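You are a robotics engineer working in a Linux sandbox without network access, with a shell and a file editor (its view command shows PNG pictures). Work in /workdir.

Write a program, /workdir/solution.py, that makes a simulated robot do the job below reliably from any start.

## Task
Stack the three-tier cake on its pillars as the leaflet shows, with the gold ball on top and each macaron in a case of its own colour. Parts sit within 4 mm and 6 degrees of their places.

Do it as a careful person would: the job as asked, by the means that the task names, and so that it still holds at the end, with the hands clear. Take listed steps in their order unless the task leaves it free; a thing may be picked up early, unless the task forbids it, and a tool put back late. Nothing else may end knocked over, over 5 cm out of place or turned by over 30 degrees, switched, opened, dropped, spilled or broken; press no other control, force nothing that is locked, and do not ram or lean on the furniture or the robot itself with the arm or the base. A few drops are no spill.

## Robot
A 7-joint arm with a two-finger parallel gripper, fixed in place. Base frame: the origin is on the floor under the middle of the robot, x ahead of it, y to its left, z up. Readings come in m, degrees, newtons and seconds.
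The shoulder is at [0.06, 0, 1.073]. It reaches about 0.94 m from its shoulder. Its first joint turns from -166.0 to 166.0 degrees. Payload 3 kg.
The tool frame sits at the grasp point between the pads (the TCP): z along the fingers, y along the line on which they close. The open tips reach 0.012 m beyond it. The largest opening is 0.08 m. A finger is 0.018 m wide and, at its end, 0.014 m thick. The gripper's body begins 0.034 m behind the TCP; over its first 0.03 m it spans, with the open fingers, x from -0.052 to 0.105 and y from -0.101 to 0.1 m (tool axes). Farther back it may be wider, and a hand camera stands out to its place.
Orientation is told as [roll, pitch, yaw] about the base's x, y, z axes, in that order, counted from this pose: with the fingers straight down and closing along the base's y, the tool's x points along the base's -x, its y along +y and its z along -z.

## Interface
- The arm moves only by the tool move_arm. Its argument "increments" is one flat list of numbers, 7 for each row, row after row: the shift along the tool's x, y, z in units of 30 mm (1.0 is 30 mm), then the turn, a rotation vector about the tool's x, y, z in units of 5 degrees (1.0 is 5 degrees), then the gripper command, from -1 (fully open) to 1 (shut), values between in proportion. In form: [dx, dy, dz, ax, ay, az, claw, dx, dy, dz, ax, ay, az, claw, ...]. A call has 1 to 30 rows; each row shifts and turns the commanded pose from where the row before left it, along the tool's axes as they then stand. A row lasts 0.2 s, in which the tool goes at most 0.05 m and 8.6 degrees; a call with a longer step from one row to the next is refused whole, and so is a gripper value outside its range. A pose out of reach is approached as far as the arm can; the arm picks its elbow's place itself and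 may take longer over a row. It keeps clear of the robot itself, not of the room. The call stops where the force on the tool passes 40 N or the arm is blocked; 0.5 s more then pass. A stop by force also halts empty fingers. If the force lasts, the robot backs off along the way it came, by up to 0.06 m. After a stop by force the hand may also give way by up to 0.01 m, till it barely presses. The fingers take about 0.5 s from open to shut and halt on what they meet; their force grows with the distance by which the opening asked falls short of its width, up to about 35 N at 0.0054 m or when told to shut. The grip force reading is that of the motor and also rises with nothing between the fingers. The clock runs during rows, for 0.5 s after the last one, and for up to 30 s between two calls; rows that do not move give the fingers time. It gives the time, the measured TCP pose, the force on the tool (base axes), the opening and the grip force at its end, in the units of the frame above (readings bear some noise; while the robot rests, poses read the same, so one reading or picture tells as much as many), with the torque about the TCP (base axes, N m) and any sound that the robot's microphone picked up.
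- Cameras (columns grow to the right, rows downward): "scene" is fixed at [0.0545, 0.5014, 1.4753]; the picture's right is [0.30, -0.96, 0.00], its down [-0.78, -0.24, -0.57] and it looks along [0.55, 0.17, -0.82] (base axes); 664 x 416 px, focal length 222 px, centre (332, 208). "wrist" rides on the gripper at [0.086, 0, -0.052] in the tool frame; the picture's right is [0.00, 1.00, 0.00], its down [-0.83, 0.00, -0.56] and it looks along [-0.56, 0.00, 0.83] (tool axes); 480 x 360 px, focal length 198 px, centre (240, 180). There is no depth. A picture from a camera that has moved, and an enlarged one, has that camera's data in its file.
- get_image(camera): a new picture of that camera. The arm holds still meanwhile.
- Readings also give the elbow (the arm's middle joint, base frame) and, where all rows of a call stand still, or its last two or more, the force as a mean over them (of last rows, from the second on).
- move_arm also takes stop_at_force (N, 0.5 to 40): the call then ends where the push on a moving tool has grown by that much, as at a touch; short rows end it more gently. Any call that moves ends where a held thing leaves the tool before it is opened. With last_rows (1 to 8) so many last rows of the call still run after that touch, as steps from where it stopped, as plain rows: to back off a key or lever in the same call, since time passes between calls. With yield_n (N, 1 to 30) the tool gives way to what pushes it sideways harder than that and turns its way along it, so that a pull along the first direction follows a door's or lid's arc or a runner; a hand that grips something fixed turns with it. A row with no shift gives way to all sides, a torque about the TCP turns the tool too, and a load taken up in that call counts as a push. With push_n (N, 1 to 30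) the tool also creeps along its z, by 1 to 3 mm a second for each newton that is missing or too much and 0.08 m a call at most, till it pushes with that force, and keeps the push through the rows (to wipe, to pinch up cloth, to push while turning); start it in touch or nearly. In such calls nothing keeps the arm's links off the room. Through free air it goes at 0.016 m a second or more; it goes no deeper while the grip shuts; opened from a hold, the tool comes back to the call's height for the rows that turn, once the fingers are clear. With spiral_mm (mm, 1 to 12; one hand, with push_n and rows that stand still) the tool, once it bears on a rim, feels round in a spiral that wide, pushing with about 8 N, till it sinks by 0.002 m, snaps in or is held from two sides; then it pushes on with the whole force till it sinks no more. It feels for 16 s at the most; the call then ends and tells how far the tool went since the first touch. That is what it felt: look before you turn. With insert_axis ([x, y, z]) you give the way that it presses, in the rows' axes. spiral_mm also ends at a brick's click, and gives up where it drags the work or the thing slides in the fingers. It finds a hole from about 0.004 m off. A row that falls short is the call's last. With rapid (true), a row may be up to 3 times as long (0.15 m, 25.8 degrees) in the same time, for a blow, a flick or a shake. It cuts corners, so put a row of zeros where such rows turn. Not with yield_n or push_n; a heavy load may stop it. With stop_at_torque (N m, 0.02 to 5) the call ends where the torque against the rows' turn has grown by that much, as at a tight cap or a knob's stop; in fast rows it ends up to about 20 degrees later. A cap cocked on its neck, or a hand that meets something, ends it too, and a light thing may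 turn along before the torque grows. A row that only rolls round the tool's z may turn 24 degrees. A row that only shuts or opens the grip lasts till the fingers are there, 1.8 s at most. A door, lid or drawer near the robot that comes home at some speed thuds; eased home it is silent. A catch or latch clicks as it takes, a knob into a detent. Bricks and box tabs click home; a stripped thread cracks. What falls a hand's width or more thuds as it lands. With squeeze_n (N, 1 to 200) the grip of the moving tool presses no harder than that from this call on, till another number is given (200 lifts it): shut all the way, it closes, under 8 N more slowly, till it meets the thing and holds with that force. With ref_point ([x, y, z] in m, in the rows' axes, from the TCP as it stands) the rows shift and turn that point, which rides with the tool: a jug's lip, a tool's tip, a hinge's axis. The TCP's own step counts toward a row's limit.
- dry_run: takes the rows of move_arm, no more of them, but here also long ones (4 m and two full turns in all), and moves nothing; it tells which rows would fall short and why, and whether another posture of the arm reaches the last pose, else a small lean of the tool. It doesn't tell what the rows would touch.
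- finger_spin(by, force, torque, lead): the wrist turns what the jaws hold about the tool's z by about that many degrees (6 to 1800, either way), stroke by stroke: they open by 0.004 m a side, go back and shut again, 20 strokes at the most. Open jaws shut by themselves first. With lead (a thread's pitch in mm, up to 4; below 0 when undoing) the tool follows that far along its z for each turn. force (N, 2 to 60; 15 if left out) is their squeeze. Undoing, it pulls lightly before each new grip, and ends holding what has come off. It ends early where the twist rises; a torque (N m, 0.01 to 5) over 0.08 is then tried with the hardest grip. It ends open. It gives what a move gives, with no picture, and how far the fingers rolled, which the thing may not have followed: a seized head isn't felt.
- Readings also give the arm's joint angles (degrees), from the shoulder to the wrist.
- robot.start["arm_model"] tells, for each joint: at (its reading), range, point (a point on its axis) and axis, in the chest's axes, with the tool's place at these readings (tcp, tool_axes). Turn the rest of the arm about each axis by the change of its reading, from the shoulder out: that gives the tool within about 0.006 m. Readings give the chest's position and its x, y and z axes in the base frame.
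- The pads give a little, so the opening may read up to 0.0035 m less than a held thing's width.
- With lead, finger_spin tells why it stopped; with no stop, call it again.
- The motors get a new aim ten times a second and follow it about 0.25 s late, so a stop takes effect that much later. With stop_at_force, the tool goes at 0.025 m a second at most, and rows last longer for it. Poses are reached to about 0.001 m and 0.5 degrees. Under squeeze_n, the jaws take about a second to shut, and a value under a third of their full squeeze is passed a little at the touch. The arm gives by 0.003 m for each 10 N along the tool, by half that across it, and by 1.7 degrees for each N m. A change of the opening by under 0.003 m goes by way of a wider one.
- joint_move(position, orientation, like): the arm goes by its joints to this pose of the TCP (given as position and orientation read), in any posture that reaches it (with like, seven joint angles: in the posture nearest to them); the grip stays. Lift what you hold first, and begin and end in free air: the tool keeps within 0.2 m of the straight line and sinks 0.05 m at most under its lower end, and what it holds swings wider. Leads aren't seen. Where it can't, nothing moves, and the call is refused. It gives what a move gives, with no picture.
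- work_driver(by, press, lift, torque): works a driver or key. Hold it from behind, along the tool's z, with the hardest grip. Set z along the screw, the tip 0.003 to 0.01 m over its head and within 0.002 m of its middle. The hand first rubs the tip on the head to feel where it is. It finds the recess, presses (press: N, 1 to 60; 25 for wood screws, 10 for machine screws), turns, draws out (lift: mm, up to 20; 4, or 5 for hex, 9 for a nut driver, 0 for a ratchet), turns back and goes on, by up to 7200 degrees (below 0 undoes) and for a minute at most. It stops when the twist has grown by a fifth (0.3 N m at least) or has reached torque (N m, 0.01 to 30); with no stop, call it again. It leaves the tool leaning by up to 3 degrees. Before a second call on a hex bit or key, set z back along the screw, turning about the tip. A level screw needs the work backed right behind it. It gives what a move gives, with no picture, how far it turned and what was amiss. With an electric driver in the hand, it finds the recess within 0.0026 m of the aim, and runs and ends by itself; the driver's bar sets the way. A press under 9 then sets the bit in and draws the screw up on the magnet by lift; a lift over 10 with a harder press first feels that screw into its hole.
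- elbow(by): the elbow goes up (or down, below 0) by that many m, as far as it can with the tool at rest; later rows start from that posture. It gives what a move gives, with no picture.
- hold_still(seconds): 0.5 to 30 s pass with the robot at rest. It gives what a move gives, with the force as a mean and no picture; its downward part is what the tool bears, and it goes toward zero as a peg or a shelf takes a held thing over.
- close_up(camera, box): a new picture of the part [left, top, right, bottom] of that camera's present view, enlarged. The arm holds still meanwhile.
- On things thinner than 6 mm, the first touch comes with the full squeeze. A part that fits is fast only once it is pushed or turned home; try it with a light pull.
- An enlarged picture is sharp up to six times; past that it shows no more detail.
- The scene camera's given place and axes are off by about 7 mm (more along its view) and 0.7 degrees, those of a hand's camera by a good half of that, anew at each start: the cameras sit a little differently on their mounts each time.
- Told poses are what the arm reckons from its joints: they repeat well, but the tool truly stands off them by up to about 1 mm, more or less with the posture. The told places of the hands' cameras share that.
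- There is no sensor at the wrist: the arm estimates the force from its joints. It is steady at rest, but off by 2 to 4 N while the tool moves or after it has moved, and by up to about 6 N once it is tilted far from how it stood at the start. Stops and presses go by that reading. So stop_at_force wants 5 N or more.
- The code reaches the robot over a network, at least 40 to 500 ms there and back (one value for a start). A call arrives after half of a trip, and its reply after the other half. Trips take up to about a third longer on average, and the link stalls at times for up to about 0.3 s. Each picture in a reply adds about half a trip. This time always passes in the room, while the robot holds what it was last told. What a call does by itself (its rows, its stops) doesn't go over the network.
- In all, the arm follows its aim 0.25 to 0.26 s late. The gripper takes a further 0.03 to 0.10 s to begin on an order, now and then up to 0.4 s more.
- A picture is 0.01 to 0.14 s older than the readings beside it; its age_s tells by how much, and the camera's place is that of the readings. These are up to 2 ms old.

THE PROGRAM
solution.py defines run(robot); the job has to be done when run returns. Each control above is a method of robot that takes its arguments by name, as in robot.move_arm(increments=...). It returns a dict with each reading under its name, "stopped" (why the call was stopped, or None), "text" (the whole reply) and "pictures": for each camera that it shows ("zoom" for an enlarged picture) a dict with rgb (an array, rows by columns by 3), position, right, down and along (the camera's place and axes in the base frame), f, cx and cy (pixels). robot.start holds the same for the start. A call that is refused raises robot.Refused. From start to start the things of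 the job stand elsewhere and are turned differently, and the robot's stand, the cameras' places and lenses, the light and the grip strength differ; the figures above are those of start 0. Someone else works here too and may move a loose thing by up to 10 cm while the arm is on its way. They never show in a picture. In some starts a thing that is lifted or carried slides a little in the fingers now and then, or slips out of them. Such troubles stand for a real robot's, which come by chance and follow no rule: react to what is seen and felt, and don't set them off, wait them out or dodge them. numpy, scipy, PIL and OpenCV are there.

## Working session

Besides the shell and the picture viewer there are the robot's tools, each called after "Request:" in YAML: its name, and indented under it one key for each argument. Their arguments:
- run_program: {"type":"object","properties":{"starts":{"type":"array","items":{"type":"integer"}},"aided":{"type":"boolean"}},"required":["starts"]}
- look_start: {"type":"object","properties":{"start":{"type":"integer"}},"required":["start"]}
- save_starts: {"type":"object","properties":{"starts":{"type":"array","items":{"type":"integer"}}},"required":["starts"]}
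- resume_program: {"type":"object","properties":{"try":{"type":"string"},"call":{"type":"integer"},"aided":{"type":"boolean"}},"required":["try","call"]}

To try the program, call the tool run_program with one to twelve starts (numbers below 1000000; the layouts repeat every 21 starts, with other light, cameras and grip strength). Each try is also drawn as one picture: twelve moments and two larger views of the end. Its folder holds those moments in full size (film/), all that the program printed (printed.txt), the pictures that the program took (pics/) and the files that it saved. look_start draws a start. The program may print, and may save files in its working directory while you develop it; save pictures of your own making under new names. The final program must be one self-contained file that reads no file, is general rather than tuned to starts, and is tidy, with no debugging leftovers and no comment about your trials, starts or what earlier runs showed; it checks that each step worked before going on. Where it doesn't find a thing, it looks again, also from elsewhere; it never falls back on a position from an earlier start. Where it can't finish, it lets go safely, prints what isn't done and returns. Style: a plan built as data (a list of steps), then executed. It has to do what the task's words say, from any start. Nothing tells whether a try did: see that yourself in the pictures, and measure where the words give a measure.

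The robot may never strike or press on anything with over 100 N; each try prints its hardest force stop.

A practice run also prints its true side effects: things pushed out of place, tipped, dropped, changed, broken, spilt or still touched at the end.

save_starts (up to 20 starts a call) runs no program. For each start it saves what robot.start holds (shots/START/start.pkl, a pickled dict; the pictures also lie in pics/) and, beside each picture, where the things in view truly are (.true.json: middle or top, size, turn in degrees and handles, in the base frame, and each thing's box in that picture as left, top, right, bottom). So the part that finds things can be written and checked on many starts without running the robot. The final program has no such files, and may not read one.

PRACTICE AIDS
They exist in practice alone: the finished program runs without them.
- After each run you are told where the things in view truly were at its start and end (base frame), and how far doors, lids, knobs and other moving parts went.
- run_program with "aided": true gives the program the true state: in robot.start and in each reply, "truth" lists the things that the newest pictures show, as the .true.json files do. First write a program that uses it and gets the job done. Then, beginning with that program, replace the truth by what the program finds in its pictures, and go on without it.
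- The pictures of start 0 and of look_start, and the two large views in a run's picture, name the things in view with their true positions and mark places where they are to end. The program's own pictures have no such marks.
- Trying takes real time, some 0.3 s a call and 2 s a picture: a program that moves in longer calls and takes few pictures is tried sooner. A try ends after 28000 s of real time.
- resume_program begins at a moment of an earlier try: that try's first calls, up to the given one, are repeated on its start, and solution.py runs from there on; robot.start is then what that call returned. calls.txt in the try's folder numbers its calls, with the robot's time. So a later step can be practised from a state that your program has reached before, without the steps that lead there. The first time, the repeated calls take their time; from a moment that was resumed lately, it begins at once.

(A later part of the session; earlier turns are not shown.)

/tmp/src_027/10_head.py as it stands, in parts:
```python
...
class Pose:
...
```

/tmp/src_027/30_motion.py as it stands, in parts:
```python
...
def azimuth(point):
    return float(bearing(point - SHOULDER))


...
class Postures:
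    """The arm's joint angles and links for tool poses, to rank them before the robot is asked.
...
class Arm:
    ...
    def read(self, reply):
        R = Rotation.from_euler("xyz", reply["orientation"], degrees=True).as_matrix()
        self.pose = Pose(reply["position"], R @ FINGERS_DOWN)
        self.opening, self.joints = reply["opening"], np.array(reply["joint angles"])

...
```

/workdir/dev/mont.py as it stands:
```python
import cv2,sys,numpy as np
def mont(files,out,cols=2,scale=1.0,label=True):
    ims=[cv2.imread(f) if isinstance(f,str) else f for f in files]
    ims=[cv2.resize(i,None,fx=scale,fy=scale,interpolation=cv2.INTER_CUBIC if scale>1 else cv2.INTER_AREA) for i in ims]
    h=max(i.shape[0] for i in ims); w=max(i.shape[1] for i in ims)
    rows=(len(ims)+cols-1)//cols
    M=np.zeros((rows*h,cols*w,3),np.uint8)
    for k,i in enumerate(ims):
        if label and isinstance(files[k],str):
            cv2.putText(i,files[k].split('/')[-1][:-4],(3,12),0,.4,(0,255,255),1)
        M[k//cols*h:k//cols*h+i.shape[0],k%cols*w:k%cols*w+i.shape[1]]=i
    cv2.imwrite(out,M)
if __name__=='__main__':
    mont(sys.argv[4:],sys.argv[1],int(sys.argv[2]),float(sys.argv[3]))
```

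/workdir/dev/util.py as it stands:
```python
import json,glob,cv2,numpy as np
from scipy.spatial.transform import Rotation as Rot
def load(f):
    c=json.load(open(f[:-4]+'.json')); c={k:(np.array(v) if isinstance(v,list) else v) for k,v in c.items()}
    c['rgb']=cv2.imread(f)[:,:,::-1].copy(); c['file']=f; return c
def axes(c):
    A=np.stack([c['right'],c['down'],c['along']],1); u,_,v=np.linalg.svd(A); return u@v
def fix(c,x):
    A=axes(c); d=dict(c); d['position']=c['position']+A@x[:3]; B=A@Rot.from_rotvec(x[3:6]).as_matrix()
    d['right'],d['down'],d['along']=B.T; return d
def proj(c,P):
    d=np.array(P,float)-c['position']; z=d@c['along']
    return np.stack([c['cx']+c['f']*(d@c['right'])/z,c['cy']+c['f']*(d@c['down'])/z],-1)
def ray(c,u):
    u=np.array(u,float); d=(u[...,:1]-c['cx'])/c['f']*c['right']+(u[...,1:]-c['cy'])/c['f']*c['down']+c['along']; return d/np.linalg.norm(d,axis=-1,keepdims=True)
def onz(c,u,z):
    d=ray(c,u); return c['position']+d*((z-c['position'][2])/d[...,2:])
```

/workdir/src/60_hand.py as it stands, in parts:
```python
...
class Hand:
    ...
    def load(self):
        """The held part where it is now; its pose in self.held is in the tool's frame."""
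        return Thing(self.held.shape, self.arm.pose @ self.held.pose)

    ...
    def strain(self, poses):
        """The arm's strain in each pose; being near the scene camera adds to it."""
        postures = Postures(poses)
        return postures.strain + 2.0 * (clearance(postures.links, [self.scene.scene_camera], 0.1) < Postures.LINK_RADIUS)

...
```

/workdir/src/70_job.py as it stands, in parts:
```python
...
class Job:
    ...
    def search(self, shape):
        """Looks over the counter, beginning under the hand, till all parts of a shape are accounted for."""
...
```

```bash
cd /workdir; cat > dev/a_pole.py <<'EOF'
exec(open('/workdir/dev/off.py').read())
import re
np.set_printoptions(precision=3,suppress=True)
for s in (33,36):
    out=pickle.load(open(f'runs/029_start{s}/pole.pkl','rb'))
    for side,d,z,r,n,path,t in out:
        m=re.search(r'row ([\d, ]+) \(row (\d+): ([^;]+);',t)
        if not m: print(s,side,d,z,r,'ok',t[:60]); continue
        rows=[int(v) for v in m.group(1).split(',')]
        k=[v for v in rows if v>n]
        if not k: print(s,side,d,z,r,'early only',rows); continue
        k=k[0]; p=Pose(*path[k-1]); P=Postures([p])
        print(s,side,d,z,r,'early' if rows[0]<=n else '     ',k-n,'az',round(azimuth(p.p)),'q',P.angles[0].round()[[0,4]],'wrist',P.links[0,-2],'flange',P.links[0,-1],P.strain.round(1),m.group(3)[:30])
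EOF
python3 dev/a_pole.py | cut -c1-170 | awk '$1==33'; echo; python3 dev/a_pole.py | cut -c1-170 | awk '$1==36 && $2==0 && $4<0.8'
```

```text
33 0 180 0.763 0.36 ok every row is in reach
33 0 180 0.763 0.4 ok every row is in reach
33 0 180 0.763 0.44 ok every row is in reach
33 0 180 0.763 0.48 ok every row is in reach
33 0 180 0.763 0.52       24 az 130 q [147. -42.] wrist [-0.484  0.358  0.841] flange [-0.484  0.398  0.763] [inf] the arm would meet the robot's
33 0 180 0.763 0.58       20 az 120 q [138. -55.] wrist [-0.44   0.447  0.831] flange [-0.44   0.502  0.763] [2.3] the arm would meet the robot's
33 0 180 0.82 0.36 ok every row is in reach
33 0 180 0.82 0.4 ok every row is in reach
33 0 180 0.82 0.44 ok every row is in reach
33 0 180 0.82 0.48 ok every row is in reach
33 0 180 0.82 0.52 ok every row is in reach
33 0 180 0.82 0.58       22 az 125 q [142. -53.] wrist [-0.483  0.418  0.887] flange [-0.483  0.475  0.82 ] [inf] the arm would meet the robot's
33 0 195 0.763 0.36       8 az 90 q [124. -71.] wrist [-0.143  0.305  0.851] flange [-0.143  0.306  0.763] [0.9] the arm would meet the robot's
33 0 195 0.763 0.4 ok every row is in reach
33 0 195 0.763 0.44 ok every row is in reach
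33 0 195 0.763 0.48 ok every row is in reach
33 0 195 0.763 0.52 ok every row is in reach
33 0 195 0.763 0.58       23 az 128 q [147. -57.] wrist [-0.483  0.357  0.835] flange [-0.496  0.406  0.763] [inf] the arm would meet the robot's
33 0 195 0.82 0.36       8 az 90 q [124. -71.] wrist [-0.141  0.299  0.908] flange [-0.143  0.306  0.82 ] [0.5] the arm would meet the robot's
33 0 195 0.82 0.4 ok every row is in reach
33 0 195 0.82 0.44 ok every row is in reach
33 0 195 0.82 0.48 ok every row is in reach
33 0 195 0.82 0.52 ok every row is in reach
33 0 195 0.82 0.58 ok every row is in reach
33 0 210 0.763 0.36 early 1 az 72 q [ 108. -102.] wrist [-0.024  0.256  0.849] flange [-0.014  0.238  0.763] [inf] the arm would meet the robot's
33 0 210 0.763 0.4       10 az 95 q [126. -84.] wrist [-0.157  0.294  0.851] flange [-0.157  0.293  0.763] [inf] the arm would meet the robot's
33 0 210 0.763 0.44       13 az 102 q [131. -79.] wrist [-0.212  0.316  0.85 ] flange [-0.217  0.325  0.763] [0.9] the arm would meet the robot's
33 0 210 0.763 0.48 ok every row is in reach
33 0 210 0.763 0.52 ok every row is in reach
33 0 210 0.763 0.58 ok every row is in reach
33 0 210 0.82 0.36       7 az 88 q [123. -87.] wrist [-0.108  0.257  0.908] flange [-0.106  0.255  0.82 ] [1.1] the arm would meet the robot's
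33 0 210 0.82 0.4       10 az 95 q [127. -83.] wrist [-0.154  0.288  0.908] flange [-0.157  0.293  0.82 ] [0.8] the arm would meet the robot's
33 0 210 0.82 0.44       12 az 100 q [128. -82.] wrist [-0.191  0.316  0.907] flange [-0.198  0.328  0.82 ] [0.8] the arm would meet the robot's
33 0 210 0.82 0.48 ok every row is in reach
33 0 210 0.82 0.52 ok every row is in reach
33 0 210 0.82 0.58 ok every row is in reach
33 0 225 0.763 0.36 early 1 az 72 q [ 106. -118.] wrist [-0.     0.215  0.846] flange [0.02  0.195 0.763] [inf] the arm would meet the robot's
33 0 225 0.763 0.4 early 1 az 72 q [ 100. -124.] wrist [0.017 0.248 0.849] flange [0.032 0.233 0.763] [inf] the arm would meet the robot's
33 0 225 0.763 0.44 early 1 az 72 q [  95. -129.] wrist [0.034 0.281 0.85 ] flange [0.044 0.271 0.763] [inf] the arm would meet the robot's
33 0 225 0.763 0.48       15 az 108 q [133. -92.] wrist [-0.226  0.302  0.85 ] flange [-0.233  0.309  0.763] [1.4] the arm would meet the robot's
33 0 225 0.763 0.52 ok every row is in reach
33 0 225 0.763 0.58 ok every row is in reach
33 0 225 0.82 0.36       7 az 88 q [ 123. -102.] wrist [-0.082  0.22   0.907] flange [-0.073  0.211  0.82 ] [1.9] the arm would meet the robot's
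33 0 225 0.82 0.4       9 az 92 q [ 124. -101.] wrist [-0.109  0.254  0.908] flange [-0.106  0.251  0.82 ] [1.4] the arm would meet the robot's
33 0 225 0.82 0.44       13 az 102 q [131. -94.] wrist [-0.178  0.276  0.908] flange [-0.184  0.281  0.82 ] [1.1] the arm would meet the robot's
33 0 225 0.82 0.48       14 az 105 q [131. -94.] wrist [-0.203  0.305  0.907] flange [-0.213  0.315  0.82 ] [1.1] the arm would meet the robot's
33 0 225 0.82 0.52 ok every row is in reach
33 0 225 0.82 0.58 ok every row is in reach
33 0 240 0.763 0.36 early 1 az 72 q [  97. -140.] wrist [0.039 0.175 0.847] flange [0.063 0.161 0.763] [inf] the arm would meet the robot's
33 0 240 0.763 0.4 early 10 az 95 q [ 125. -115.] wrist [-0.095  0.226  0.849] flange [-0.08   0.217  0.763] [inf] the arm would meet the robot's
33 0 240 0.763 0.44 early 13 az 102 q [ 129. -110.] wrist [-0.147  0.252  0.851] flange [-0.14   0.248  0.763] [inf] the arm would meet the robot's
33 0 240 0.763 0.48 early 16 az 110 q [ 135. -105.] wrist [-0.207  0.268  0.851] flange [-0.209  0.269  0.763] [inf] the arm would meet the robot's
33 0 240 0.763 0.52       17 az 112 q [ 135. -105.] wrist [-0.235  0.294  0.85 ] flange [-0.244  0.299  0.763] [2.] the arm would meet the robot's
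33 0 240 0.763 0.58 ok every row is in reach
33 0 240 0.82 0.36 early 10 az 95 q [ 129. -110.] wrist [-0.091  0.185  0.906] flange [-0.076  0.177  0.82 ] [2.5] the arm would meet the robot's
33 0 240 0.82 0.4       10 az 95 q [ 124. -116.] wrist [-0.089  0.222  0.907] flange [-0.08   0.217  0.82 ] [2.1] the arm would meet the robot's
33 0 240 0.82 0.44       11 az 98 q [ 123. -117.] wrist [-0.105  0.256  0.908] flange [-0.102  0.254  0.82 ] [1.6] the arm would meet the robot's
33 0 240 0.82 0.48       16 az 110 q [ 135. -105.] wrist [-0.202  0.265  0.908] flange [-0.209  0.269  0.82 ] [1.6] the arm would meet the robot's
33 0 240 0.82 0.52       17 az 112 q [ 135. -105.] wrist [-0.231  0.291  0.907] flange [-0.244  0.299  0.82 ] [1.5] the arm would meet the robot's
33 0 240 0.82 0.58 ok every row is in reach
33 180 180 0.763 0.36 ok every row is in reach
33 180 180 0.763 0.4 ok every row is in reach
33 180 180 0.763 0.44 ok every row is in reach
33 180 180 0.763 0.48 ok every row is in reach
33 180 180 0.763 0.52       24 az 130 q [147. -42.] wrist [-0.484  0.358  0.841] flange [-0.484  0.398  0.763] [inf] the arm would meet the robot's
33 180 180 0.763 0.58       20 az 120 q [138. -55.] wrist [-0.44   0.447  0.831] flange [-0.44   0.502  0.763] [2.3] the arm would meet the robot's
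33 180 180 0.82 0.36 ok every row is in reach
33 180 180 0.82 0.4 ok every row is in reach
33 180 180 0.82 0.44 ok every row is in reach
33 180 180 0.82 0.48 ok every row is in reach
33 180 180 0.82 0.52 ok every row is in reach
33 180 180 0.82 0.58       21 az 123 q [140. -53.] wrist [-0.462  0.434  0.889] flange [-0.462  0.489  0.82 ] [1.6] the arm would meet the robot's
33 180 195 0.763 0.36       8 az 90 q [124. -71.] wrist [-0.143  0.305  0.851] flange [-0.143  0.306  0.763] [0.9] the arm would meet the robot's
33 180 195 0.763 0.4 ok every row is in reach
33 180 195 0.763 0.44 ok every row is in reach
33 180 195 0.763 0.48 ok every row is in reach
33 180 195 0.763 0.52 ok every row is in reach
33 180 195 0.763 0.58       23 az 128 q [147. -57.] wrist [-0.483  0.357  0.835] flange [-0.496  0.406  0.763] [inf] the arm would meet the robot's
33 180 195 0.82 0.36       8 az 90 q [124. -71.] wrist [-0.141  0.299  0.908] flange [-0.143  0.306  0.82 ] [0.5] the arm would meet the robot's
33 180 195 0.82 0.4 ok every row is in reach
33 180 195 0.82 0.44 ok every row is in reach
33 180 195 0.82 0.48 ok every row is in reach
33 180 195 0.82 0.52 ok every row is in reach
33 180 195 0.82 0.58       24 az 130 q [149. -56.] wrist [-0.502  0.34   0.891] flange [-0.516  0.39   0.82 ] [inf] the arm would meet the robot's
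33 180 210 0.763 0.36 early 1 az 72 q [ 108. -102.] wrist [-0.024  0.256  0.849] flange [-0.014  0.238  0.763] [inf] the arm would meet the robot's
33 180 210 0.763 0.4       10 az 95 q [126. -84.] wrist [-0.157  0.294  0.851] flange [-0.157  0.293  0.763] [inf] the arm would meet the robot's
33 180 210 0.763 0.44       13 az 102 q [131. -79.] wrist [-0.212  0.316  0.85 ] flange [-0.217  0.325  0.763] [0.9] the arm would meet the robot's
33 180 210 0.763 0.48 ok every row is in reach
33 180 210 0.763 0.52 ok every row is in reach
33 180 210 0.763 0.58 ok every row is in reach
33 180 210 0.82 0.36       7 az 88 q [123. -87.] wrist [-0.108  0.257  0.908] flange [-0.106  0.255  0.82 ] [1.1] the arm would meet the robot's
33 180 210 0.82 0.4       10 az 95 q [127. -83.] wrist [-0.154  0.288  0.908] flange [-0.157  0.293  0.82 ] [0.8] the arm would meet the robot's
33 180 210 0.82 0.44       12 az 100 q [128. -82.] wrist [-0.191  0.316  0.907] flange [-0.198  0.328  0.82 ] [0.8] the arm would meet the robot's
33 180 210 0.82 0.48 ok every row is in reach
33 180 210 0.82 0.52 ok every row is in reach
33 180 210 0.82 0.58 ok every row is in reach
33 180 225 0.763 0.36 early 1 az 72 q [ 106. -118.] wrist [-0.     0.215  0.846] flange [0.02  0.195 0.763] [inf] the arm would meet the robot's
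33 180 225 0.763 0.4 early 1 az 72 q [ 100. -124.] wrist [0.017 0.248 0.849] flange [0.032 0.233 0.763] [inf] the arm would meet the robot's
33 180 225 0.763 0.44 early 1 az 72 q [  95. -129.] wrist [0.034 0.281 0.85 ] flange [0.044 0.271 0.763] [inf] the arm would meet the robot's
33 180 225 0.763 0.48       15 az 108 q [133. -92.] wrist [-0.226  0.302  0.85 ] flange [-0.233  0.309  0.763] [1.4] the arm would meet the robot's
33 180 225 0.763 0.52 ok every row is in reach
33 180 225 0.763 0.58 ok every row is in reach
33 180 225 0.82 0.36       7 az 88 q [ 123. -102.] wrist [-0.082  0.22   0.907] flange [-0.073  0.211  0.82 ] [1.8] the arm would meet the robot's
33 180 225 0.82 0.4       9 az 92 q [ 124. -101.] wrist [-0.109  0.254  0.908] flange [-0.106  0.251  0.82 ] [1.4] the arm would meet the robot's
33 180 225 0.82 0.44       13 az 102 q [131. -94.] wrist [-0.178  0.276  0.908] flange [-0.184  0.281  0.82 ] [1.1] the arm would meet the robot's
33 180 225 0.82 0.48       14 az 105 q [131. -94.] wrist [-0.203  0.305  0.907] flange [-0.213  0.315  0.82 ] [1.1] the arm would meet the robot's
33 180 225 0.82 0.52 ok every row is in reach
33 180 225 0.82 0.58 ok every row is in reach
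33 180 240 0.763 0.36 early 1 az 72 q [  97. -140.] wrist [0.039 0.175 0.847] flange [0.063 0.161 0.763] [inf] the arm would meet the robot's
33 180 240 0.763 0.4 early 1 az 72 q [81. 24.] wrist [0.092 0.19  0.677] flange [0.075 0.2   0.763] [inf] the arm would meet the robot's
33 180 240 0.763 0.44 early 1 az 72 q [80. 22.] wrist [0.1   0.231 0.676] flange [0.087 0.238 0.763] [inf] the arm would meet the robot's
33 180 240 0.763 0.48 early 1 az 72 q [80. 21.] wrist [0.109 0.271 0.676] flange [0.099 0.276 0.763] [inf] the arm would meet the robot's
33 180 240 0.763 0.52       14 az 105 q [ 126. -113.] wrist [-0.175  0.318  0.851] flange [-0.18   0.32   0.763] [1.2] the arm would meet the robot's
33 180 240 0.763 0.58 early 15 az 108 q [ 126. -113.] wrist [-0.206  0.364  0.85 ] flange [-0.219  0.371  0.763] [1.2] the arm is stretched
33 180 240 0.82 0.36 early 1 az 72 q [  95. -143.] wrist [0.046 0.172 0.906] flange [0.063 0.161 0.82 ] [inf] the arm would meet the robot's
33 180 240 0.82 0.4       10 az 95 q [ 124. -116.] wrist [-0.089  0.222  0.907] flange [-0.08   0.217  0.82 ] [2.] the arm would meet the robot's
33 180 240 0.82 0.44       11 az 98 q [ 123. -117.] wrist [-0.105  0.256  0.908] flange [-0.102  0.254  0.82 ] [1.6] the arm would meet the robot's
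33 180 240 0.82 0.48       12 az 100 q [ 123. -117.] wrist [-0.126  0.289  0.908] flange [-0.128  0.291  0.82 ] [1.2] the arm would meet the robot's
33 180 240 0.82 0.52       16 az 110 q [ 132. -108.] wrist [-0.211  0.3    0.907] flange [-0.223  0.307  0.82 ] [1.4] the arm would meet the robot's
33 180 240 0.82 0.58 early 16 az 110 q [ 129. -110.] wrist [-0.224  0.352  0.905] flange [-0.243  0.363  0.82 ] [1.3] the arm is stretched

36 0 180 0.763 0.36 ok every row is in reach
36 0 180 0.763 0.4 ok every row is in reach
36 0 180 0.763 0.44 ok every row is in reach
36 0 180 0.763 0.48 ok every row is in reach
36 0 180 0.763 0.52       24 az 130 q [147. -42.] wrist [-0.484  0.358  0.841] flange [-0.484  0.398  0.763] [inf] the arm would meet the robot's
36 0 180 0.763 0.58       20 az 120 q [138. -55.] wrist [-0.44   0.447  0.831] flange [-0.44   0.502  0.763] [2.3] the arm would meet the robot's
36 0 195 0.763 0.36       8 az 90 q [124. -71.] wrist [-0.143  0.305  0.851] flange [-0.143  0.306  0.763] [0.9] the arm would meet the robot's
36 0 195 0.763 0.4 ok every row is in reach
36 0 195 0.763 0.44 ok every row is in reach
36 0 195 0.763 0.48 ok every row is in reach
36 0 195 0.763 0.52 ok every row is in reach
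36 0 195 0.763 0.58       23 az 128 q [147. -57.] wrist [-0.483  0.357  0.835] flange [-0.496  0.406  0.763] [inf] the arm would meet the robot's
36 0 210 0.763 0.36 early 1 az 72 q [ 108. -102.] wrist [-0.024  0.256  0.849] flange [-0.014  0.238  0.763] [inf] the arm would meet the robot's
36 0 210 0.763 0.4       10 az 95 q [126. -84.] wrist [-0.157  0.294  0.851] flange [-0.157  0.293  0.763] [inf] the arm would meet the robot's
36 0 210 0.763 0.44       14 az 105 q [133. -77.] wrist [-0.23  0.31  0.85] flange [-0.236  0.32   0.763] [1.] the arm would meet the robot's
36 0 210 0.763 0.48 ok every row is in reach
36 0 210 0.763 0.52 ok every row is in reach
36 0 210 0.763 0.58 ok every row is in reach
36 0 225 0.763 0.36 early 1 az 72 q [ 106. -118.] wrist [-0.     0.215  0.846] flange [0.02  0.195 0.763] [inf] the arm would meet the robot's
36 0 225 0.763 0.4 early 1 az 72 q [ 100. -124.] wrist [0.017 0.248 0.849] flange [0.032 0.233 0.763] [inf] the arm would meet the robot's
36 0 225 0.763 0.44 early 1 az 72 q [  95. -129.] wrist [0.034 0.281 0.85 ] flange [0.044 0.271 0.763] [inf] the arm would meet the robot's
36 0 225 0.763 0.48       15 az 108 q [133. -92.] wrist [-0.226  0.302  0.85 ] flange [-0.233  0.309  0.763] [1.4] the arm would meet the robot's
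36 0 225 0.763 0.52 ok every row is in reach
36 0 225 0.763 0.58 ok every row is in reach
36 0 240 0.763 0.36 early 1 az 72 q [  97. -140.] wrist [0.039 0.175 0.847] flange [0.063 0.161 0.763] [inf] the arm would meet the robot's
36 0 240 0.763 0.4 early 1 az 72 q [81. 24.] wrist [0.092 0.19  0.677] flange [0.075 0.2   0.763] [inf] the arm would meet the robot's
36 0 240 0.763 0.44 early 1 az 72 q [80. 22.] wrist [0.1   0.231 0.676] flange [0.087 0.238 0.763] [inf] the arm would meet the robot's
36 0 240 0.763 0.48 early 1 az 72 q [80. 21.] wrist [0.109 0.271 0.676] flange [0.099 0.276 0.763] [inf] the arm would meet the robot's
36 0 240 0.763 0.52       18 az 115 q [ 138. -102.] wrist [-0.255  0.284  0.85 ] flange [-0.265  0.289  0.763] [2.1] the arm would meet the robot's
36 0 240 0.763 0.58 ok every row is in reach
```

```bash
cd /workdir; for d in runs/026* runs/027*; do echo "=== $d"; grep -E "TROUBLE|^\[[0-9]+ p[0-9]+\] ==" $d/log.txt | awk '/==/{step=$0; sub(/^\[[0-9]+ p[0-9]+\] == /,"",step); shown=0; next} {if(!shown){print "   " step " :: " $0; shown=1}}' | cut -c1-150; tail -1 $d/log.txt; done
```

```text
=== runs/026_start43
   long pillar 1 into the bottom tier 0 :: [262 p67] TROUBLE Slipped it slipped from the fingers 
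   long pillar 3 into the bottom tier 0 :: [362 p91] TROUBLE Slipped it slipped from the fingers 
   long pillar 4 into the bottom tier 0 :: [460 p117] TROUBLE Slipped it slipped from the fingers 
[892 p225] end real 2295 cpu 145
=== runs/026_start45
   pink macaron into case 5 0 :: [194 p51] TROUBLE Slipped it slipped from the fingers 
   middle tier onto the long pillars 0 :: [475 p121] travel TROUBLE Slipped it slipped from the fingers
   gold ball into the top tier 0 :: [802 p203] TROUBLE Trouble it doesn't go into its seat 
[842 p214] end real 2003 cpu 93
=== runs/026_start47
   pink macaron into case 6 0 :: [234 p62] travel TROUBLE Slipped it slipped from the fingers
   pink macaron into case 6 1 :: [253 p67] reach_for TROUBLE Trouble the fingers have no room round it
   pink macaron into case 6 2 :: [260 p69] reach_for TROUBLE Trouble the fingers have no room round it
   pink macaron into case 6 3 :: [267 p71] reach_for TROUBLE Trouble the fingers have no room round it
   pink macaron into case 6 4 :: [274 p73] reach_for TROUBLE Trouble the fingers have no room round it
   pink macaron into case 6 5 :: [281 p75] reach_for TROUBLE Trouble the fingers have no room round it
   pink macaron into case 6 6 :: [288 p77] reach_for TROUBLE Trouble the fingers have no room round it
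   pink macaron into case 6 7 :: [295 p79] reach_for TROUBLE Trouble the fingers have no room round it
[300 p79] end real 719 cpu 64
=== runs/026_start51
   top tier onto the short pillars 0 :: [613 p158] TROUBLE Trouble it has no free way to the counter's edge 
   top tier onto the short pillars 1 :: [626 p162] TROUBLE Trouble it has no free way to the counter's edge 
   top tier onto the short pillars 2 :: [639 p166] TROUBLE Trouble it has no free way to the counter's edge 
   top tier onto the short pillars 3 :: [652 p170] TROUBLE Trouble it has no free way to the counter's edge 
   top tier onto the short pillars 4 :: [665 p174] TROUBLE Trouble it has no free way to the counter's edge 
   top tier onto the short pillars 5 :: [678 p178] TROUBLE Trouble it has no free way to the counter's edge 
   top tier onto the short pillars 6 :: [691 p182] TROUBLE Trouble it has no free way to the counter's edge 
   top tier onto the short pillars 7 :: [704 p186] TROUBLE Trouble it has no free way to the counter's edge 
[710 p186] end real 1659 cpu 89
=== runs/026_start63
   top tier onto the short pillars 0 :: [664 p165] travel TROUBLE Slipped it slipped from the fingers
   top tier onto the short pillars 1 :: [742 p189] locate TROUBLE Lost no top tier is in sight
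   top tier onto the short pillars 2 :: [820 p213] locate TROUBLE Lost no top tier is in sight
   top tier onto the short pillars 3 :: [897 p237] locate TROUBLE Lost no top tier is in sight
[903 p237] end real 2799 cpu 596
=== runs/026_start65
   pink macaron into case 3 0 :: [124 p35] reach_for TROUBLE Trouble it is no longer where it was
[762 p193] end real 1766 cpu 81
=== runs/026_start67
[728 p184] end real 1832 cpu 79
=== runs/026_start69
[772 p193] end real 1854 cpu 78
=== runs/026_start70
   gold ball into the top tier 0 :: [750 p183] inspect TROUBLE Trouble it doesn't sit right
[790 p192] end real 2016 cpu 86
=== runs/026_start71
[778 p195] end real 1809 cpu 78
=== runs/027_start10
   yellow macaron into case 5 0 :: [193 p52] reach_for TROUBLE Trouble it is no longer where it was
   middle tier onto the long pillars 0 :: [475 p122] travel TROUBLE Slipped it slipped from the fingers
[830 p208] end real 2565 cpu 121
=== runs/027_start11
   teal macaron into case 4 0 :: [159 p43] reach_for TROUBLE Trouble it is no longer where it was
[737 p180] end real 2065 cpu 109
=== runs/027_start12
   teal macaron into case 6 0 :: [226 p60] reach_for TROUBLE Trouble it is no longer where it was
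   middle tier onto the long pillars 0 :: [464 p117] travel TROUBLE NoWay there is no clear way to the next pose
   middle tier onto the long pillars 1 :: [513 p125] travel TROUBLE NoWay there is no clear way to the next pose
[881 p212] end real 2673 cpu 124
=== runs/027_start13
   teal macaron into case 1 0 :: [69 p20] travel TROUBLE Slipped it slipped from the fingers
   teal macaron into case 1 1 :: [98 p27] travel TROUBLE Slipped it slipped from the fingers
   teal macaron into case 4 0 :: [216 p55] travel TROUBLE Slipped it slipped from the fingers
   teal macaron into case 4 1 :: [231 p59] travel TROUBLE NoWay there is no clear way to the next pose
   top tier onto the short pillars 0 :: [771 p193] travel TROUBLE Slipped it slipped from the fingers
   top tier onto the short pillars 1 :: [848 p217] locate TROUBLE Lost no top tier is in sight
   top tier onto the short pillars 2 :: [925 p241] locate TROUBLE Lost no top tier is in sight
   top tier onto the short pillars 3 :: [1003 p265] locate TROUBLE Lost no top tier is in sight
[1009 p265] end real 3517 cpu 702
=== runs/027_start14
   top tier onto the short pillars 0 :: [652 p163] TROUBLE Slipped it slipped from the fingers 
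[808 p197] end real 2381 cpu 118
=== runs/027_start15
   teal macaron into case 1 0 :: [68 p20] travel TROUBLE Slipped it slipped from the fingers
   top tier onto the short pillars 0 :: [680 p170] travel TROUBLE NoWay there is no clear way to the next pose
   top tier onto the short pillars 1 :: [728 p180] travel TROUBLE NoWay there is no clear way to the next pose
   top tier onto the short pillars 2 :: [777 p190] travel TROUBLE NoWay there is no clear way to the next pose
   gold ball into the top tier 0 :: [858 p210] reach_for TROUBLE Trouble the fingers met something on the way
[905 p220] end real 2479 cpu 140
=== runs/027_start16
[724 p179] end real 2135 cpu 103
=== runs/027_start17
   pink macaron into case 3 0 :: [134 p36] travel TROUBLE Slipped it slipped from the fingers
   pink macaron into case 3 1 :: [195 p54] grasp TROUBLE Trouble the fingers didn't close on it
   pink macaron into case 3 2 :: [338 p100] reach_for TROUBLE Trouble it is no longer where it was
   pink macaron into case 3 3 :: [464 p139] track TROUBLE Trouble the bottom tier isn't clear where it was
   pink macaron into case 6 0 :: [819 p241] locate TROUBLE Lost no pink macaron is in sight
   pink macaron into case 6 1 :: [920 p273] locate TROUBLE Lost no pink macaron is in sight
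   pink macaron into case 6 2 :: [1006 p300] TROUBLE RuntimeError dev cap Traceback (most recent call last):
[1006 p300] end real 4250 cpu 948
=== runs/027_start18
   gold ball into the top tier 0 :: [741 p183] reach_for TROUBLE Trouble it is no longer where it was
   gold ball into the top tier 1 :: [753 p186] reach_for TROUBLE Trouble it is no longer where it was
   gold ball into the top tier 2 :: [764 p189] reach_for TROUBLE Trouble it is no longer where it was
   gold ball into the top tier 3 :: [775 p192] reach_for TROUBLE Trouble it is no longer where it was
   gold ball into the top tier 4 :: [786 p195] reach_for TROUBLE Trouble it is no longer where it was
   gold ball into the top tier 5 :: [797 p198] reach_for TROUBLE Trouble it is no longer where it was
   gold ball into the top tier 6 :: [808 p201] reach_for TROUBLE Trouble it is no longer where it was
   gold ball into the top tier 7 :: [820 p204] reach_for TROUBLE Trouble it is no longer where it was
[827 p204] end real 2273 cpu 117
=== runs/027_start19
   pink macaron into case 6 0 :: [218 p58] reach_for TROUBLE Trouble the fingers have no room round it
   pink macaron into case 6 1 :: [225 p60] reach_for TROUBLE Trouble the fingers have no room round it
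   pink macaron into case 6 2 :: [232 p62] reach_for TROUBLE Trouble the fingers have no room round it
   pink macaron into case 6 3 :: [239 p64] reach_for TROUBLE Trouble the fingers have no room round it
   pink macaron into case 6 4 :: [246 p66] reach_for TROUBLE Trouble the fingers have no room round it
   pink macaron into case 6 5 :: [253 p68] reach_for TROUBLE Trouble the fingers have no room round it
   pink macaron into case 6 6 :: [260 p70] reach_for TROUBLE Trouble the fingers have no room round it
   pink macaron into case 6 7 :: [267 p72] reach_for TROUBLE Trouble the fingers have no room round it
[273 p72] end real 930 cpu 101
```

```bash
cd /workdir; cut -c1-250 runs/028_start39/log.txt | sed -n 15,40p
```

```text
[84 p24] == gold ball into the top tier 0
[88 p26] remeasure gold ball True [1.0, 1.0] err [1.3 1.4 0.6] tilt 75.1/76 (0.1)
[88 p26] choose_grips 0  (0.0)
[88 p26] choose_grips 6 [702.3 537.7 761.6] r 0.84 q [  40.    1.   47. -182.] lean 14 (0.9)
[92 p27] remeasure gold ball True [1.0, 0.99] err [1.3 1.3 0.4] tilt 75.3/76 (0.1)
[96 p27] grasp [702.6 537.9 760.3] r 0.84 q [  40.    0.   47. -181.] lean 14 real q [37.6, 79.4, 5.7, 39.1, -6.7, 47.7, -179.5] open 30.4 (0.1)
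[98 p27] come_inland [205.7 485.5  60.6] q [  36.9   71.6    6.2   47.    -7.2   47.8 -179. ] (0.0)
[99 p28] measure_held [0.99, 1.0] open 30.4 g18.2 in hand [0.1 0.4 3.9] axis [ 51.5 -38.3] err [1.6 1.2 0.9] tilt 75.6/76 (0.1)
[103 p29] measure_held [1.0, 1.0] open 30.4 g17.9 in hand [-1.5 -0.6  3.5] axis [ 52.  -37.7] err [0.9 1.  0.6] tilt 76.0/76 (0.1)
[106 p29] lower True off [ 0.8  0.3 -0.1] hand [741.4 -15.4 760.2] r 0.68 q [  1. -19.  44. -66.] lean 13 (0.0)
[111 p29] let_go [0.732, 0.002, 0.751] t76 (0.0)
[111 p29] put_down gold ball [624.1 120.8  15.9] (0.3)
[115 p31] remeasure gold ball True [1.0, 1.0] err [0.6 0.8 1.5] tilt 75.5/76 (0.1)
[115 p31] choose_grips 3 [744.3 -16.6 761.3] r 0.68 q [-10.  29.  87.  40.] lean 40 (0.0)
[119 p32] remeasure gold ball True [1.0, 1.0] err [0.8 1.  0.6] tilt 75.8/76 (0.1)
[123 p32] grasp [745.1 -16.3 759.9] r 0.69 q [-10.  29.  88.  40.] lean 41 real q [-2.3, 71.6, -14.6, 51.5, 42.3, 91.0, 36.4] open 30.6 (0.1)
[127 p32] come_inland [624.  161.9 101.5] q [ -3.   71.2 -12.6  39.6  41.3  99.5  45.1] (0.1)
[128 p33] measure_held [0.87, 0.87] open 30.6 g17.6 in hand [0.2 0.9 4.9] axis [-34.5   0.4] err [1.1 0.3 0.6] tilt 75.3/76 (0.1)
[128 p33] inland [624.4 163.2 101.2]
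[135 p34] measure_held [0.64, 1.0] open 29.9 g20.9 in hand [-0.1 -0.6  6. ] axis [35.4  1.3] err [ -2.3  17.7 -15.4] tilt 6.3/77 (0.1)
[136 p34]    stopped: stopped in row 18: the arm was blocked; the commanded pose is now the measured one [-0.7, 0.5, -3.2]
[136 p34] lower TROUBLE Trouble the arm was stopped: stopped in row 18: the arm was blocked; the commanded pose is now the measured one
[136 p34] put_down TROUBLE Trouble the arm was stopped: stopped in row 18: the arm was blocked; the commanded pose is now the measured one
[138 p34] == gold ball into the top tier 1
[138 p34] inland [632.3 114.2  70.4]
[140 p34] travel TROUBLE NoWay there is no clear way to the next pose
```

```bash
cd /workdir; for d in runs/028* runs/025* runs/024*; do echo -n "$d "; tail -1 $d/log.txt; done; cat src/40_find.py
```

```text
runs/028_start33 [495 p114] end real 1081 cpu 100
runs/028_start34 [304 p79] end real 760 cpu 78
runs/028_start36 [296 p74] end real 694 cpu 72
runs/028_start39 [159 p34] end real 352 cpu 30
runs/028_start40 [264 p65] end real 780 cpu 72
runs/025_start42 [730 p183] end real 1859 cpu 113
runs/025_start43 [711 p180] end real 1782 cpu 160
runs/025_start45 [593 p152] examine short pillar True 0.99 at [243.  248.4  23.9] err [-59.7  35.5 -27.6] tilt 90.0/0 (1.7)
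runs/025_start46 [722 p181] end real 1749 cpu 113
runs/025_start47 [327 p94] end real 811 cpu 100
runs/025_start48 [785 p193] end real 1972 cpu 121
runs/025_start49 [753 p190] end real 1778 cpu 115
runs/025_start50 [832 p214] end real 1899 cpu 119
runs/024_start0 [1690 p377] end real 3887 cpu 546
runs/024_start3 [588 p164] end real 2610 cpu 876
runs/024_start4 [488 p133] end real 1828 cpu 532
runs/024_start8 [116 p28] end real 2083 cpu 1490

# ----------------------------------------------------------------------------------------- finders

def chart_below(view, height, step=0.002):
    """A map of what a view shows steeply enough."""
    drop = view.pose.p[2] - height
    return Map(flat(view.pose.p) + height * Z, min(1.2 * drop + 0.03, 0.55), step)


def spot_cake(view, counter):
    """Where a large blue disc stands on gold, roughly."""
    chart = Map(flat(SHOULDER) + (counter + 0.05) * Z, 1.0, 0.005)
    blue, shown = chart.draw(view, "blue")
    gold = chart.draw(view, "gold")[0] * shown
    score = np.minimum(chart.mean(blue * shown > 0.5, 0, 0.08), 1.5 * chart.mean(gold > 0.5, 0.095, 0.16))
    return [flat(p) + counter * Z for p, _ in chart.peaks([score], 0.22, 0.3, 1)]


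def spot_sockets(tier, view, chart, least=0.45):
    """Poses at which a tier's four dark sockets show on a map at the height of its top."""
    light, shown = chart.draw(view, "light")
    inner, outer = tier.ring
    darkness = np.tanh(2 * (chart.mean(light, inner, outer + 0.002) - chart.mean(light, 0, inner - 0.003))) * shown
    darkness = cv2.GaussianBlur(np.sqrt(np.maximum(darkness, 0)), (0, 0), 0.0012 / chart.step)
    yaws = range(0, 90, 3)
    scores = [np.prod([slid_image(darkness, turn(Z, yaw) @ socket / chart.step) for socket in tier.sockets], axis=0) ** 0.5
              for yaw in yaws]
    return [upright(p - tier.height * Z, yaws[k]) for p, k in chart.peaks(scores, least, 0.08, 2)]


def spot_discs(view, colour, height, radius, cake):
    """Where patches of a colour and size lie off the cake board."""
    chart = chart_below(view, height)
    tint = np.prod(chart.draw(view, colour), axis=0) * (np.linalg.norm(flat(chart.points - cake.p), axis=2) > BOTTOM.BOARD + 0.004)
    score = chart.mean(tint, 0, radius) - 2.4 * chart.mean(tint, 1.7 * radius + 0.01, 1.7 * radius + 0.018)
    return [p for p, _ in chart.peaks([score], 0.3, 2.6 * radius, 16)]


def spot_slate(view, counter):
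    """Points of the counter that something flat and dark covers."""
    chart = chart_below(view, counter, 0.01)
    light, shown = chart.draw(view, "light")
    return chart.points[chart.mean((light < -0.4) * shown * (chart.draw(view, "blue")[0] < 0.3), 0, 0.025) > 0.8]


def spot_rack(view, counter):
    chart = chart_below(view, counter + 0.025, 0.004)
    wood = np.prod(chart.draw(view, "wood"), axis=0)
    length, width, _ = np.subtract(RACK.HIGH, RACK.LOW)
    yaws = range(0, 180, 4)
    scores = [2.2 * chart.bar(wood, yaw, length, width) - 2.0 * chart.bar(wood, yaw, length + 0.04, width + 0.04) for yaw in yaws]
    return [upright(flat(p) + counter * Z, yaws[k]) for p, k in chart.peaks(scores, 0.25, 0.15, 2)]


def evidence_of(shape, view, height, known):
    """A picture of how much each pixel looks like the middle of a part; what the known bodies cover counts as unseen."""
    width = shape.width * view.f / (view.pose.p[2] - height)
    tint = cv2.GaussianBlur(view.channel(shape.colour), (0, 0), width / 5)
    evidence = tint * np.max([view.standing_out(scale * width, len(shape.core) > 1) for scale in (1.0, 1.6)], axis=0)
    for body in known:
        outline = cv2.convexHull(np.int32(np.clip(view.project(body), -3000, 3000)))
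        cv2.polylines(cv2.fillConvexPoly(evidence, outline, UNSEEN), [outline], True, UNSEEN, 4)
    return np.where(view.channel("free") > 0, evidence, np.float32(UNSEEN))


def spot_strays(shape, views, centre, known, solids, most=5):
    """Poses near a point of the counter at which a part stands out in all views, and rests on the counter or the solids."""
    pictures = [evidence_of(shape, view, centre[2] + 0.03, known) for view in views]

    def evidence(points):
        grids = (np.float32(view.project(points)).reshape(len(points), -1, 2) for view in views)
        seen = [cv2.remap(picture, grid, None, cv2.INTER_LINEAR, borderValue=UNSEEN) for picture, grid in zip(pictures, grids)]
        return (np.prod(np.add(seen, 0.1), axis=0) ** (1 / len(views))).reshape(points.shape[:-1])

    def gaps(points):
        return np.minimum(clearance(points[..., None, :], solids), points[..., 2] - centre[2]) - shape.width / 2

    def cores(middles, axes):
        return middles[:, None, None] + axes[..., None, :] * shape.core[:, None]

    def likeliest_axes(middles):
        axes = directions(600)[:300 if len(shape.core) > 1 else 1]
        return axes[np.argsort(-evidence(cores(middles, axes)).mean(axis=2) - (axes[:, 2] == 1), axis=1)[:, :6]]

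    cells = centre + np.stack(np.meshgrid(span(0.25, 0.004), span(0.25, 0.004), np.arange(0.008, 0.33, 0.004)), axis=-1)
    cells = cells.reshape(-1, 3)[np.argsort(-np.concatenate([evidence(layer).ravel() for layer in cells]))[:60000]]
    cells = cells[np.abs(gaps(cells) - shape.core[-1] / 2) < shape.core[-1] / 2 + 0.3 * shape.width][:5000]
    if not len(cells):
        return []
    axes = np.vstack([likeliest_axes(cells[first:first + 20]) for first in range(0, len(cells), 20)])
    gap, half = gaps(cores(cells, axes)), len(shape.core) // 2
    rests = (gap[..., :half + 1].min(axis=2) < 0.005) & ((gap[..., half:].min(axis=2) < 0.005) | (axes[..., 2] == 1))
    scores, found = evidence(cores(cells, axes)).mean(axis=2) * rests * (gap.min(axis=2) > -0.3 * shape.width), []
    while len(found) < most and scores.max() > 0.25:
        cell, axis = np.unravel_index(scores.argmax(), scores.shape)
        found.append(shape.centred(cells[cell], pointing(axes[cell, axis])))
        scores[clearance(cells[:, None], shape.solids(found[-1])) < 0.006] = 0
    return found


def measure_stray(shape, views, guess, solids, rounds=1):
    """Measures a part of which little more than the place is known."""
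    gauge, pose = Gauge(shape, views, solids), guess
    for _ in range(rounds):
        rough = gauge.hunt(pose, (5, 5, 4, 7, 7, 7))
        rivals = sorted(shape.lookalikes(rough), key=lambda rival: -gauge.contrast(rival, 0.002))[:3]
        starts = [pose, rough] + [gauge.hunt(rival, (2, 2, 2, 4, 4, 4), (0.002, 0.0012), 600) for rival in rivals]
        pose, support = max((gauge.fit(start, (4, 4, 4, 6, 6, 6)) for start in starts), key=lambda found: found[1])
    return pose if isinstance(shape, Tier) else min(shape.variants(pose), key=lambda variant: variant.lean).unspun, support


def measure_rack(view, guess, solids):
    """The rack's pose, turned so that its row of gold pillars is where the picture has it."""
    gauge = Gauge(RACK, [view], solids)
    start = gauge.search(guess, (span(9, 3), span(9, 3), [0], [0], [0], span(6, 2)), 0.003)
    pose, support = gauge.fit(guess, (10, 10, 0, 0, 0, 6), start=start)

    def gold_row(candidate):
        tops = np.array([(candidate @ place)(z * Z) for shape, place in RACK.stock() if shape is SHORT for z in (0.07, 0.08, 0.09)])
        return view.sample("yellow", view.project(tops)).mean()

    return max((pose, pose @ spin(180)), key=gold_row), support


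def measure_loose(shape, views, guess, solids, reach=0.009):
    """Measures a part that rests near a guessed pose."""
    gauge, shifts = Gauge(shape, views, solids), span(reach * 1e3, 1.5)
    start = gauge.search(guess, (shifts, shifts, [0], [0], [0], [0]), 0.0015)
    if isinstance(shape, Tier):
        return gauge.fit(guess, (10, 10, 1, 0.7, 0.7, 4 * (len(shape.sockets) > 1)), start=start)
    return gauge.fit(guess, (10, 10, 2.5, 5, 5, 5), start=start)


def measure_ball(views, centre, solids):
    """Measures a ball that lies on its stick, whichever way that points."""
    axes = turn(Y, 74.0)
    guess, gauge = Pose(centre - axes @ BALL.middle, axes), Gauge(BALL, views, solids)
    poses = [guess.turned(turn(Z, yaw), centre) for yaw in range(0, 360, 20)]
    starts = [gauge.search(pose, (span(4, 2), span(4, 2), [0], [0], [0], span(10, 2.5)), 0.0015) for pose in poses]
    ranked = sorted((gauge.changed(pose, start) for pose, start in zip(poses, starts)), key=gauge.contrast)
    return max((gauge.fit(pose, (10, 10, 2.5, 4, 4, 8)) for pose in ranked[-2:]), key=lambda found: found[1])


def find_stick(views, pose, solids):
    """The ball's pose, turned to where the views show its stick side-on as a crisp and bright bar, if they do anywhere."""
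    axes, centre, solids = directions(12000), pose(BALL.middle), solids + BALL.solids(pose)[:1]
    points = centre - axes[:, None] * np.linspace(BALL.RADIUS + 0.003, 0.05, 12)[:, None]
    shown, count = 0.0, 3.0
    for view in views:
        across = np.cross(axes[:, None], unit(points - view.pose.p))
        light = [view.sample("light", view.project(points + offset * unit(across))) for offset in (-0.004, -0.002, 0.002, 0.004)]
        seen = view.shows(view.project(points)) & ~hidden(points.reshape(-1, 3), view.pose.p, solids).reshape(len(axes), -1)
        weights = seen * np.sum(across ** 2, axis=2)
        steps = np.clip(np.minimum(light[1] - light[0], light[2] - light[3]) / 0.12, 0, 1)
        shown += np.sum(weights * steps * view.sample("white", view.project(points)), axis=1)
        count += weights.sum(axis=1)
    return BALL.centred(centre, pointing(axes[np.argmax(shown / count)])) if np.max(shown / count) > 0.47 else pose


def measure_feet(tier, views, pose, solids):
    """The tier's pose, turned to where low views show its feet."""
    gauge = Gauge(Feet(tier), views, solids)
    guess = max((pose @ spin(yaw) for yaw in np.arange(-45, 45, 2.0)), key=lambda p: gauge.contrast(p, 0.001))
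    seen, support = gauge.fit(guess, (0.7, 0.7, 0.5, 0, 0, 3), (0.0015, 0.0008))
    return pose @ spin(seen.yaw - pose.yaw), support


def landmarks(views):
    """Points in space of the features that two views share."""
    sift, seen, points = cv2.SIFT_create(1500, contrastThreshold=0.015), [], [np.zeros((0, 3))]
    for view in views:
        grey, free = (cv2.resize(np.uint8(image), None, fx=2, fy=2, interpolation=cv2.INTER_CUBIC)
                      for image in (view.rgb.mean(axis=2), view.channel("free")))
        keys, marks = sift.detectAndCompute(grey, free)
        if len(keys) > 10:
            seen.append((view.pose.p, view.ray((np.array([key.pt for key in keys]) - 0.5) / 2), marks))
    for (a, rays_a, marks_a), (b, rays_b, marks_b) in itertools.combinations(seen, 2):
        pairs = np.array([(m.queryIdx, m.trainIdx) for m, n in cv2.BFMatcher().knnMatch(marks_a, marks_b, k=2)
                          if m.distance < 0.8 * n.distance], int).reshape(-1, 2)
        u, v = rays_a[pairs[:, 0]], rays_b[pairs[:, 1]]
        normal = np.cross(u, v)
        size = np.maximum(np.sum(normal * normal, axis=1), 1e-9)
        s, t = (np.sum(np.cross(b - a, ray) * normal, axis=1) / size for ray in (v, u))
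        p, q = a + s[:, None] * u, b + t[:, None] * v
        points.append(((p + q) / 2)[(np.linalg.norm(p - q, axis=1) < 0.003) & (size > 0.02) & (s > 0.1) & (t > 0.1)])
    return np.vstack(points)


def find_leaflet(views, cake):
    """The pose of the steep, printed sheet behind the cake, or None."""
    points = landmarks(views)
    points = points[(points[:, 2] > cake.p[2] + 0.025) & (np.linalg.norm(flat(points - cake.p), axis=1) > 0.17)]
    if len(points) < 40:
        return None
    a, b, c = points[np.random.default_rng(0).integers(len(points), size=(3, 1500))]
    normals = unit(np.cross(b - a, c - a))
    on_plane = np.abs(normals @ points.T - np.sum(normals * a, axis=1)[:, None]) < 0.004
    points = points[on_plane[np.argmax(on_plane.sum(axis=1) * (np.linalg.norm(flat(normals), axis=1) > 0.6))]]
    if len(points) < 40:
        return None
    middle = points.mean(axis=0)
    normal = np.linalg.svd(points - middle, full_matrices=False)[2][2]
    normal = normal * np.sign(normal @ (SHOULDER - middle))
    along = unit(np.cross(Z, normal))
    up = np.cross(normal, along)
    guess = Pose(middle - up * (middle[2] - cake.p[2]) / up[2], np.column_stack([along, up, normal]))
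    gauge = Gauge(LEAFLET, views, frame=guess.R)
    return gauge.changed(guess, gauge.search(guess, (span(120, 2), [0], [0], [0], [0], [0]), 0.004))


def find_brink(views, solids, origin, yaws, stretch):
    """The edge of the counter that has about one of these directions, some way out from a point on the counter, or None."""
    brink, found, slack = Brink(*stretch), [], float(len(yaws) > 1)

    def agreement(pose):
        """A line on the floor fits in one view only, so the best view is left out."""
        return sum(sorted(Gauge(brink, [view], solids).contrast(pose, 0.003) for view in views)[:-1])

    for yaw, distance in itertools.product(yaws, (0.2, 0.35, 0.5)):
        guess = upright(origin - distance * heading(yaw + 90), yaw)
        gauge = Gauge(brink, views, solids, guess.R)
        rough = gauge.changed(guess, gauge.search(guess, ([0], span(80, 3), [0], [0], [0], span(8 * slack, 0.5)), 0.003))
        found.append(gauge.fit(rough, (0, 6, 0, 0, 0, slack), (0.006, 0.004)))
    return max((pose for pose, support in found if support > 0.5 and agreement(pose) > 25), key=agreement, default=None)


def calibrate(lens, views, cake):
    """Finds how the hand camera sits, and with it the bottom tier, from views of the sockets."""
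    traces, clear = [], 0
    for view in views:
        gauge = Gauge(SOCKETS, [view])
        for rough in spot_sockets(BOTTOM, view, Map(cake(BOTTOM.height * Z), 0.1, 0.001), 0.2)[:1]:
            rough = upright(rough.p, cake.yaw + wrap(rough.yaw - cake.yaw, 90))
            seen, support = gauge.fit(rough, (9, 9, 9, 1, 1, 3), (0.002, 0.0012, 0.0007))
            if support > 0.7:
                traces, clear = traces + [(edge, trace(edge, seen, 0.0006)) for edge in gauge.edges(seen)], clear + 1
    if clear < 4:
        raise Trouble("the bottom tier's sockets aren't clear in the pictures")

    def apply(values):
        lens.mount = Pose(values[:3] / 1e3, turn(values[3:6]))
        return upright(cake.p + values[6:9] / 1e3, cake.yaw + values[9])

    doubt, values = np.array([4, 4, 6, 0.4, 0.4, 0.4, 50, 50, 50, 10]), np.zeros(10)
    for near in (5.0, 0.4):
        values = least_squares(lambda v: np.r_[misses(apply(v), traces), 0.3 * v / doubt], values,
                               loss="soft_l1", f_scale=near).x
    if np.median(np.abs(misses(apply(values), traces))) > 0.4:
        raise Trouble("the views of the bottom tier disagree")
    return apply(values)


def counter_colour(view, centre):
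    points = np.vstack([circle(radius, 0.0, 120) for radius in np.arange(0.165, 0.25, 0.01)]) + centre
    pixels = view.project(points)
    u, v = pixels[view.shows(pixels)].round().astype(int).T
    colours = view.rgb[v, u]
    colours = colours[colours.sum(axis=1) > np.percentile(colours.sum(axis=1), 35)]
    return np.float32(np.median(colours, axis=0))


def read_cases(view, cake):
    """The colour of each of the six cases and its place on the bottom tier; yellow is what is neither pink nor teal."""
    def tints(first):
        places = BOTTOM.CASE_CIRCLE * heading(first + 60.0 * np.arange(6)) + BOTTOM.BOARD_TOP * Z
        pixels = view.project(cake(places[:, None] + circle(0.012, 0.0, 12)))
        return places, np.array([view.sample(colour, pixels).mean(axis=1) for colour in ("pink", "teal")])

    places, shares = max((tints(first) for first in (15.0, 45.0)), key=lambda found: found[1].sum())
    colours = [("pink", "teal")[share.argmax()] if share.max() > 0.3 else "yellow" for share in shares.T]
    if any(colours.count(colour) != 2 for colour in MACARONS):
        raise Trouble("the cases' colours aren't clear")
    return list(zip(colours, places))
```

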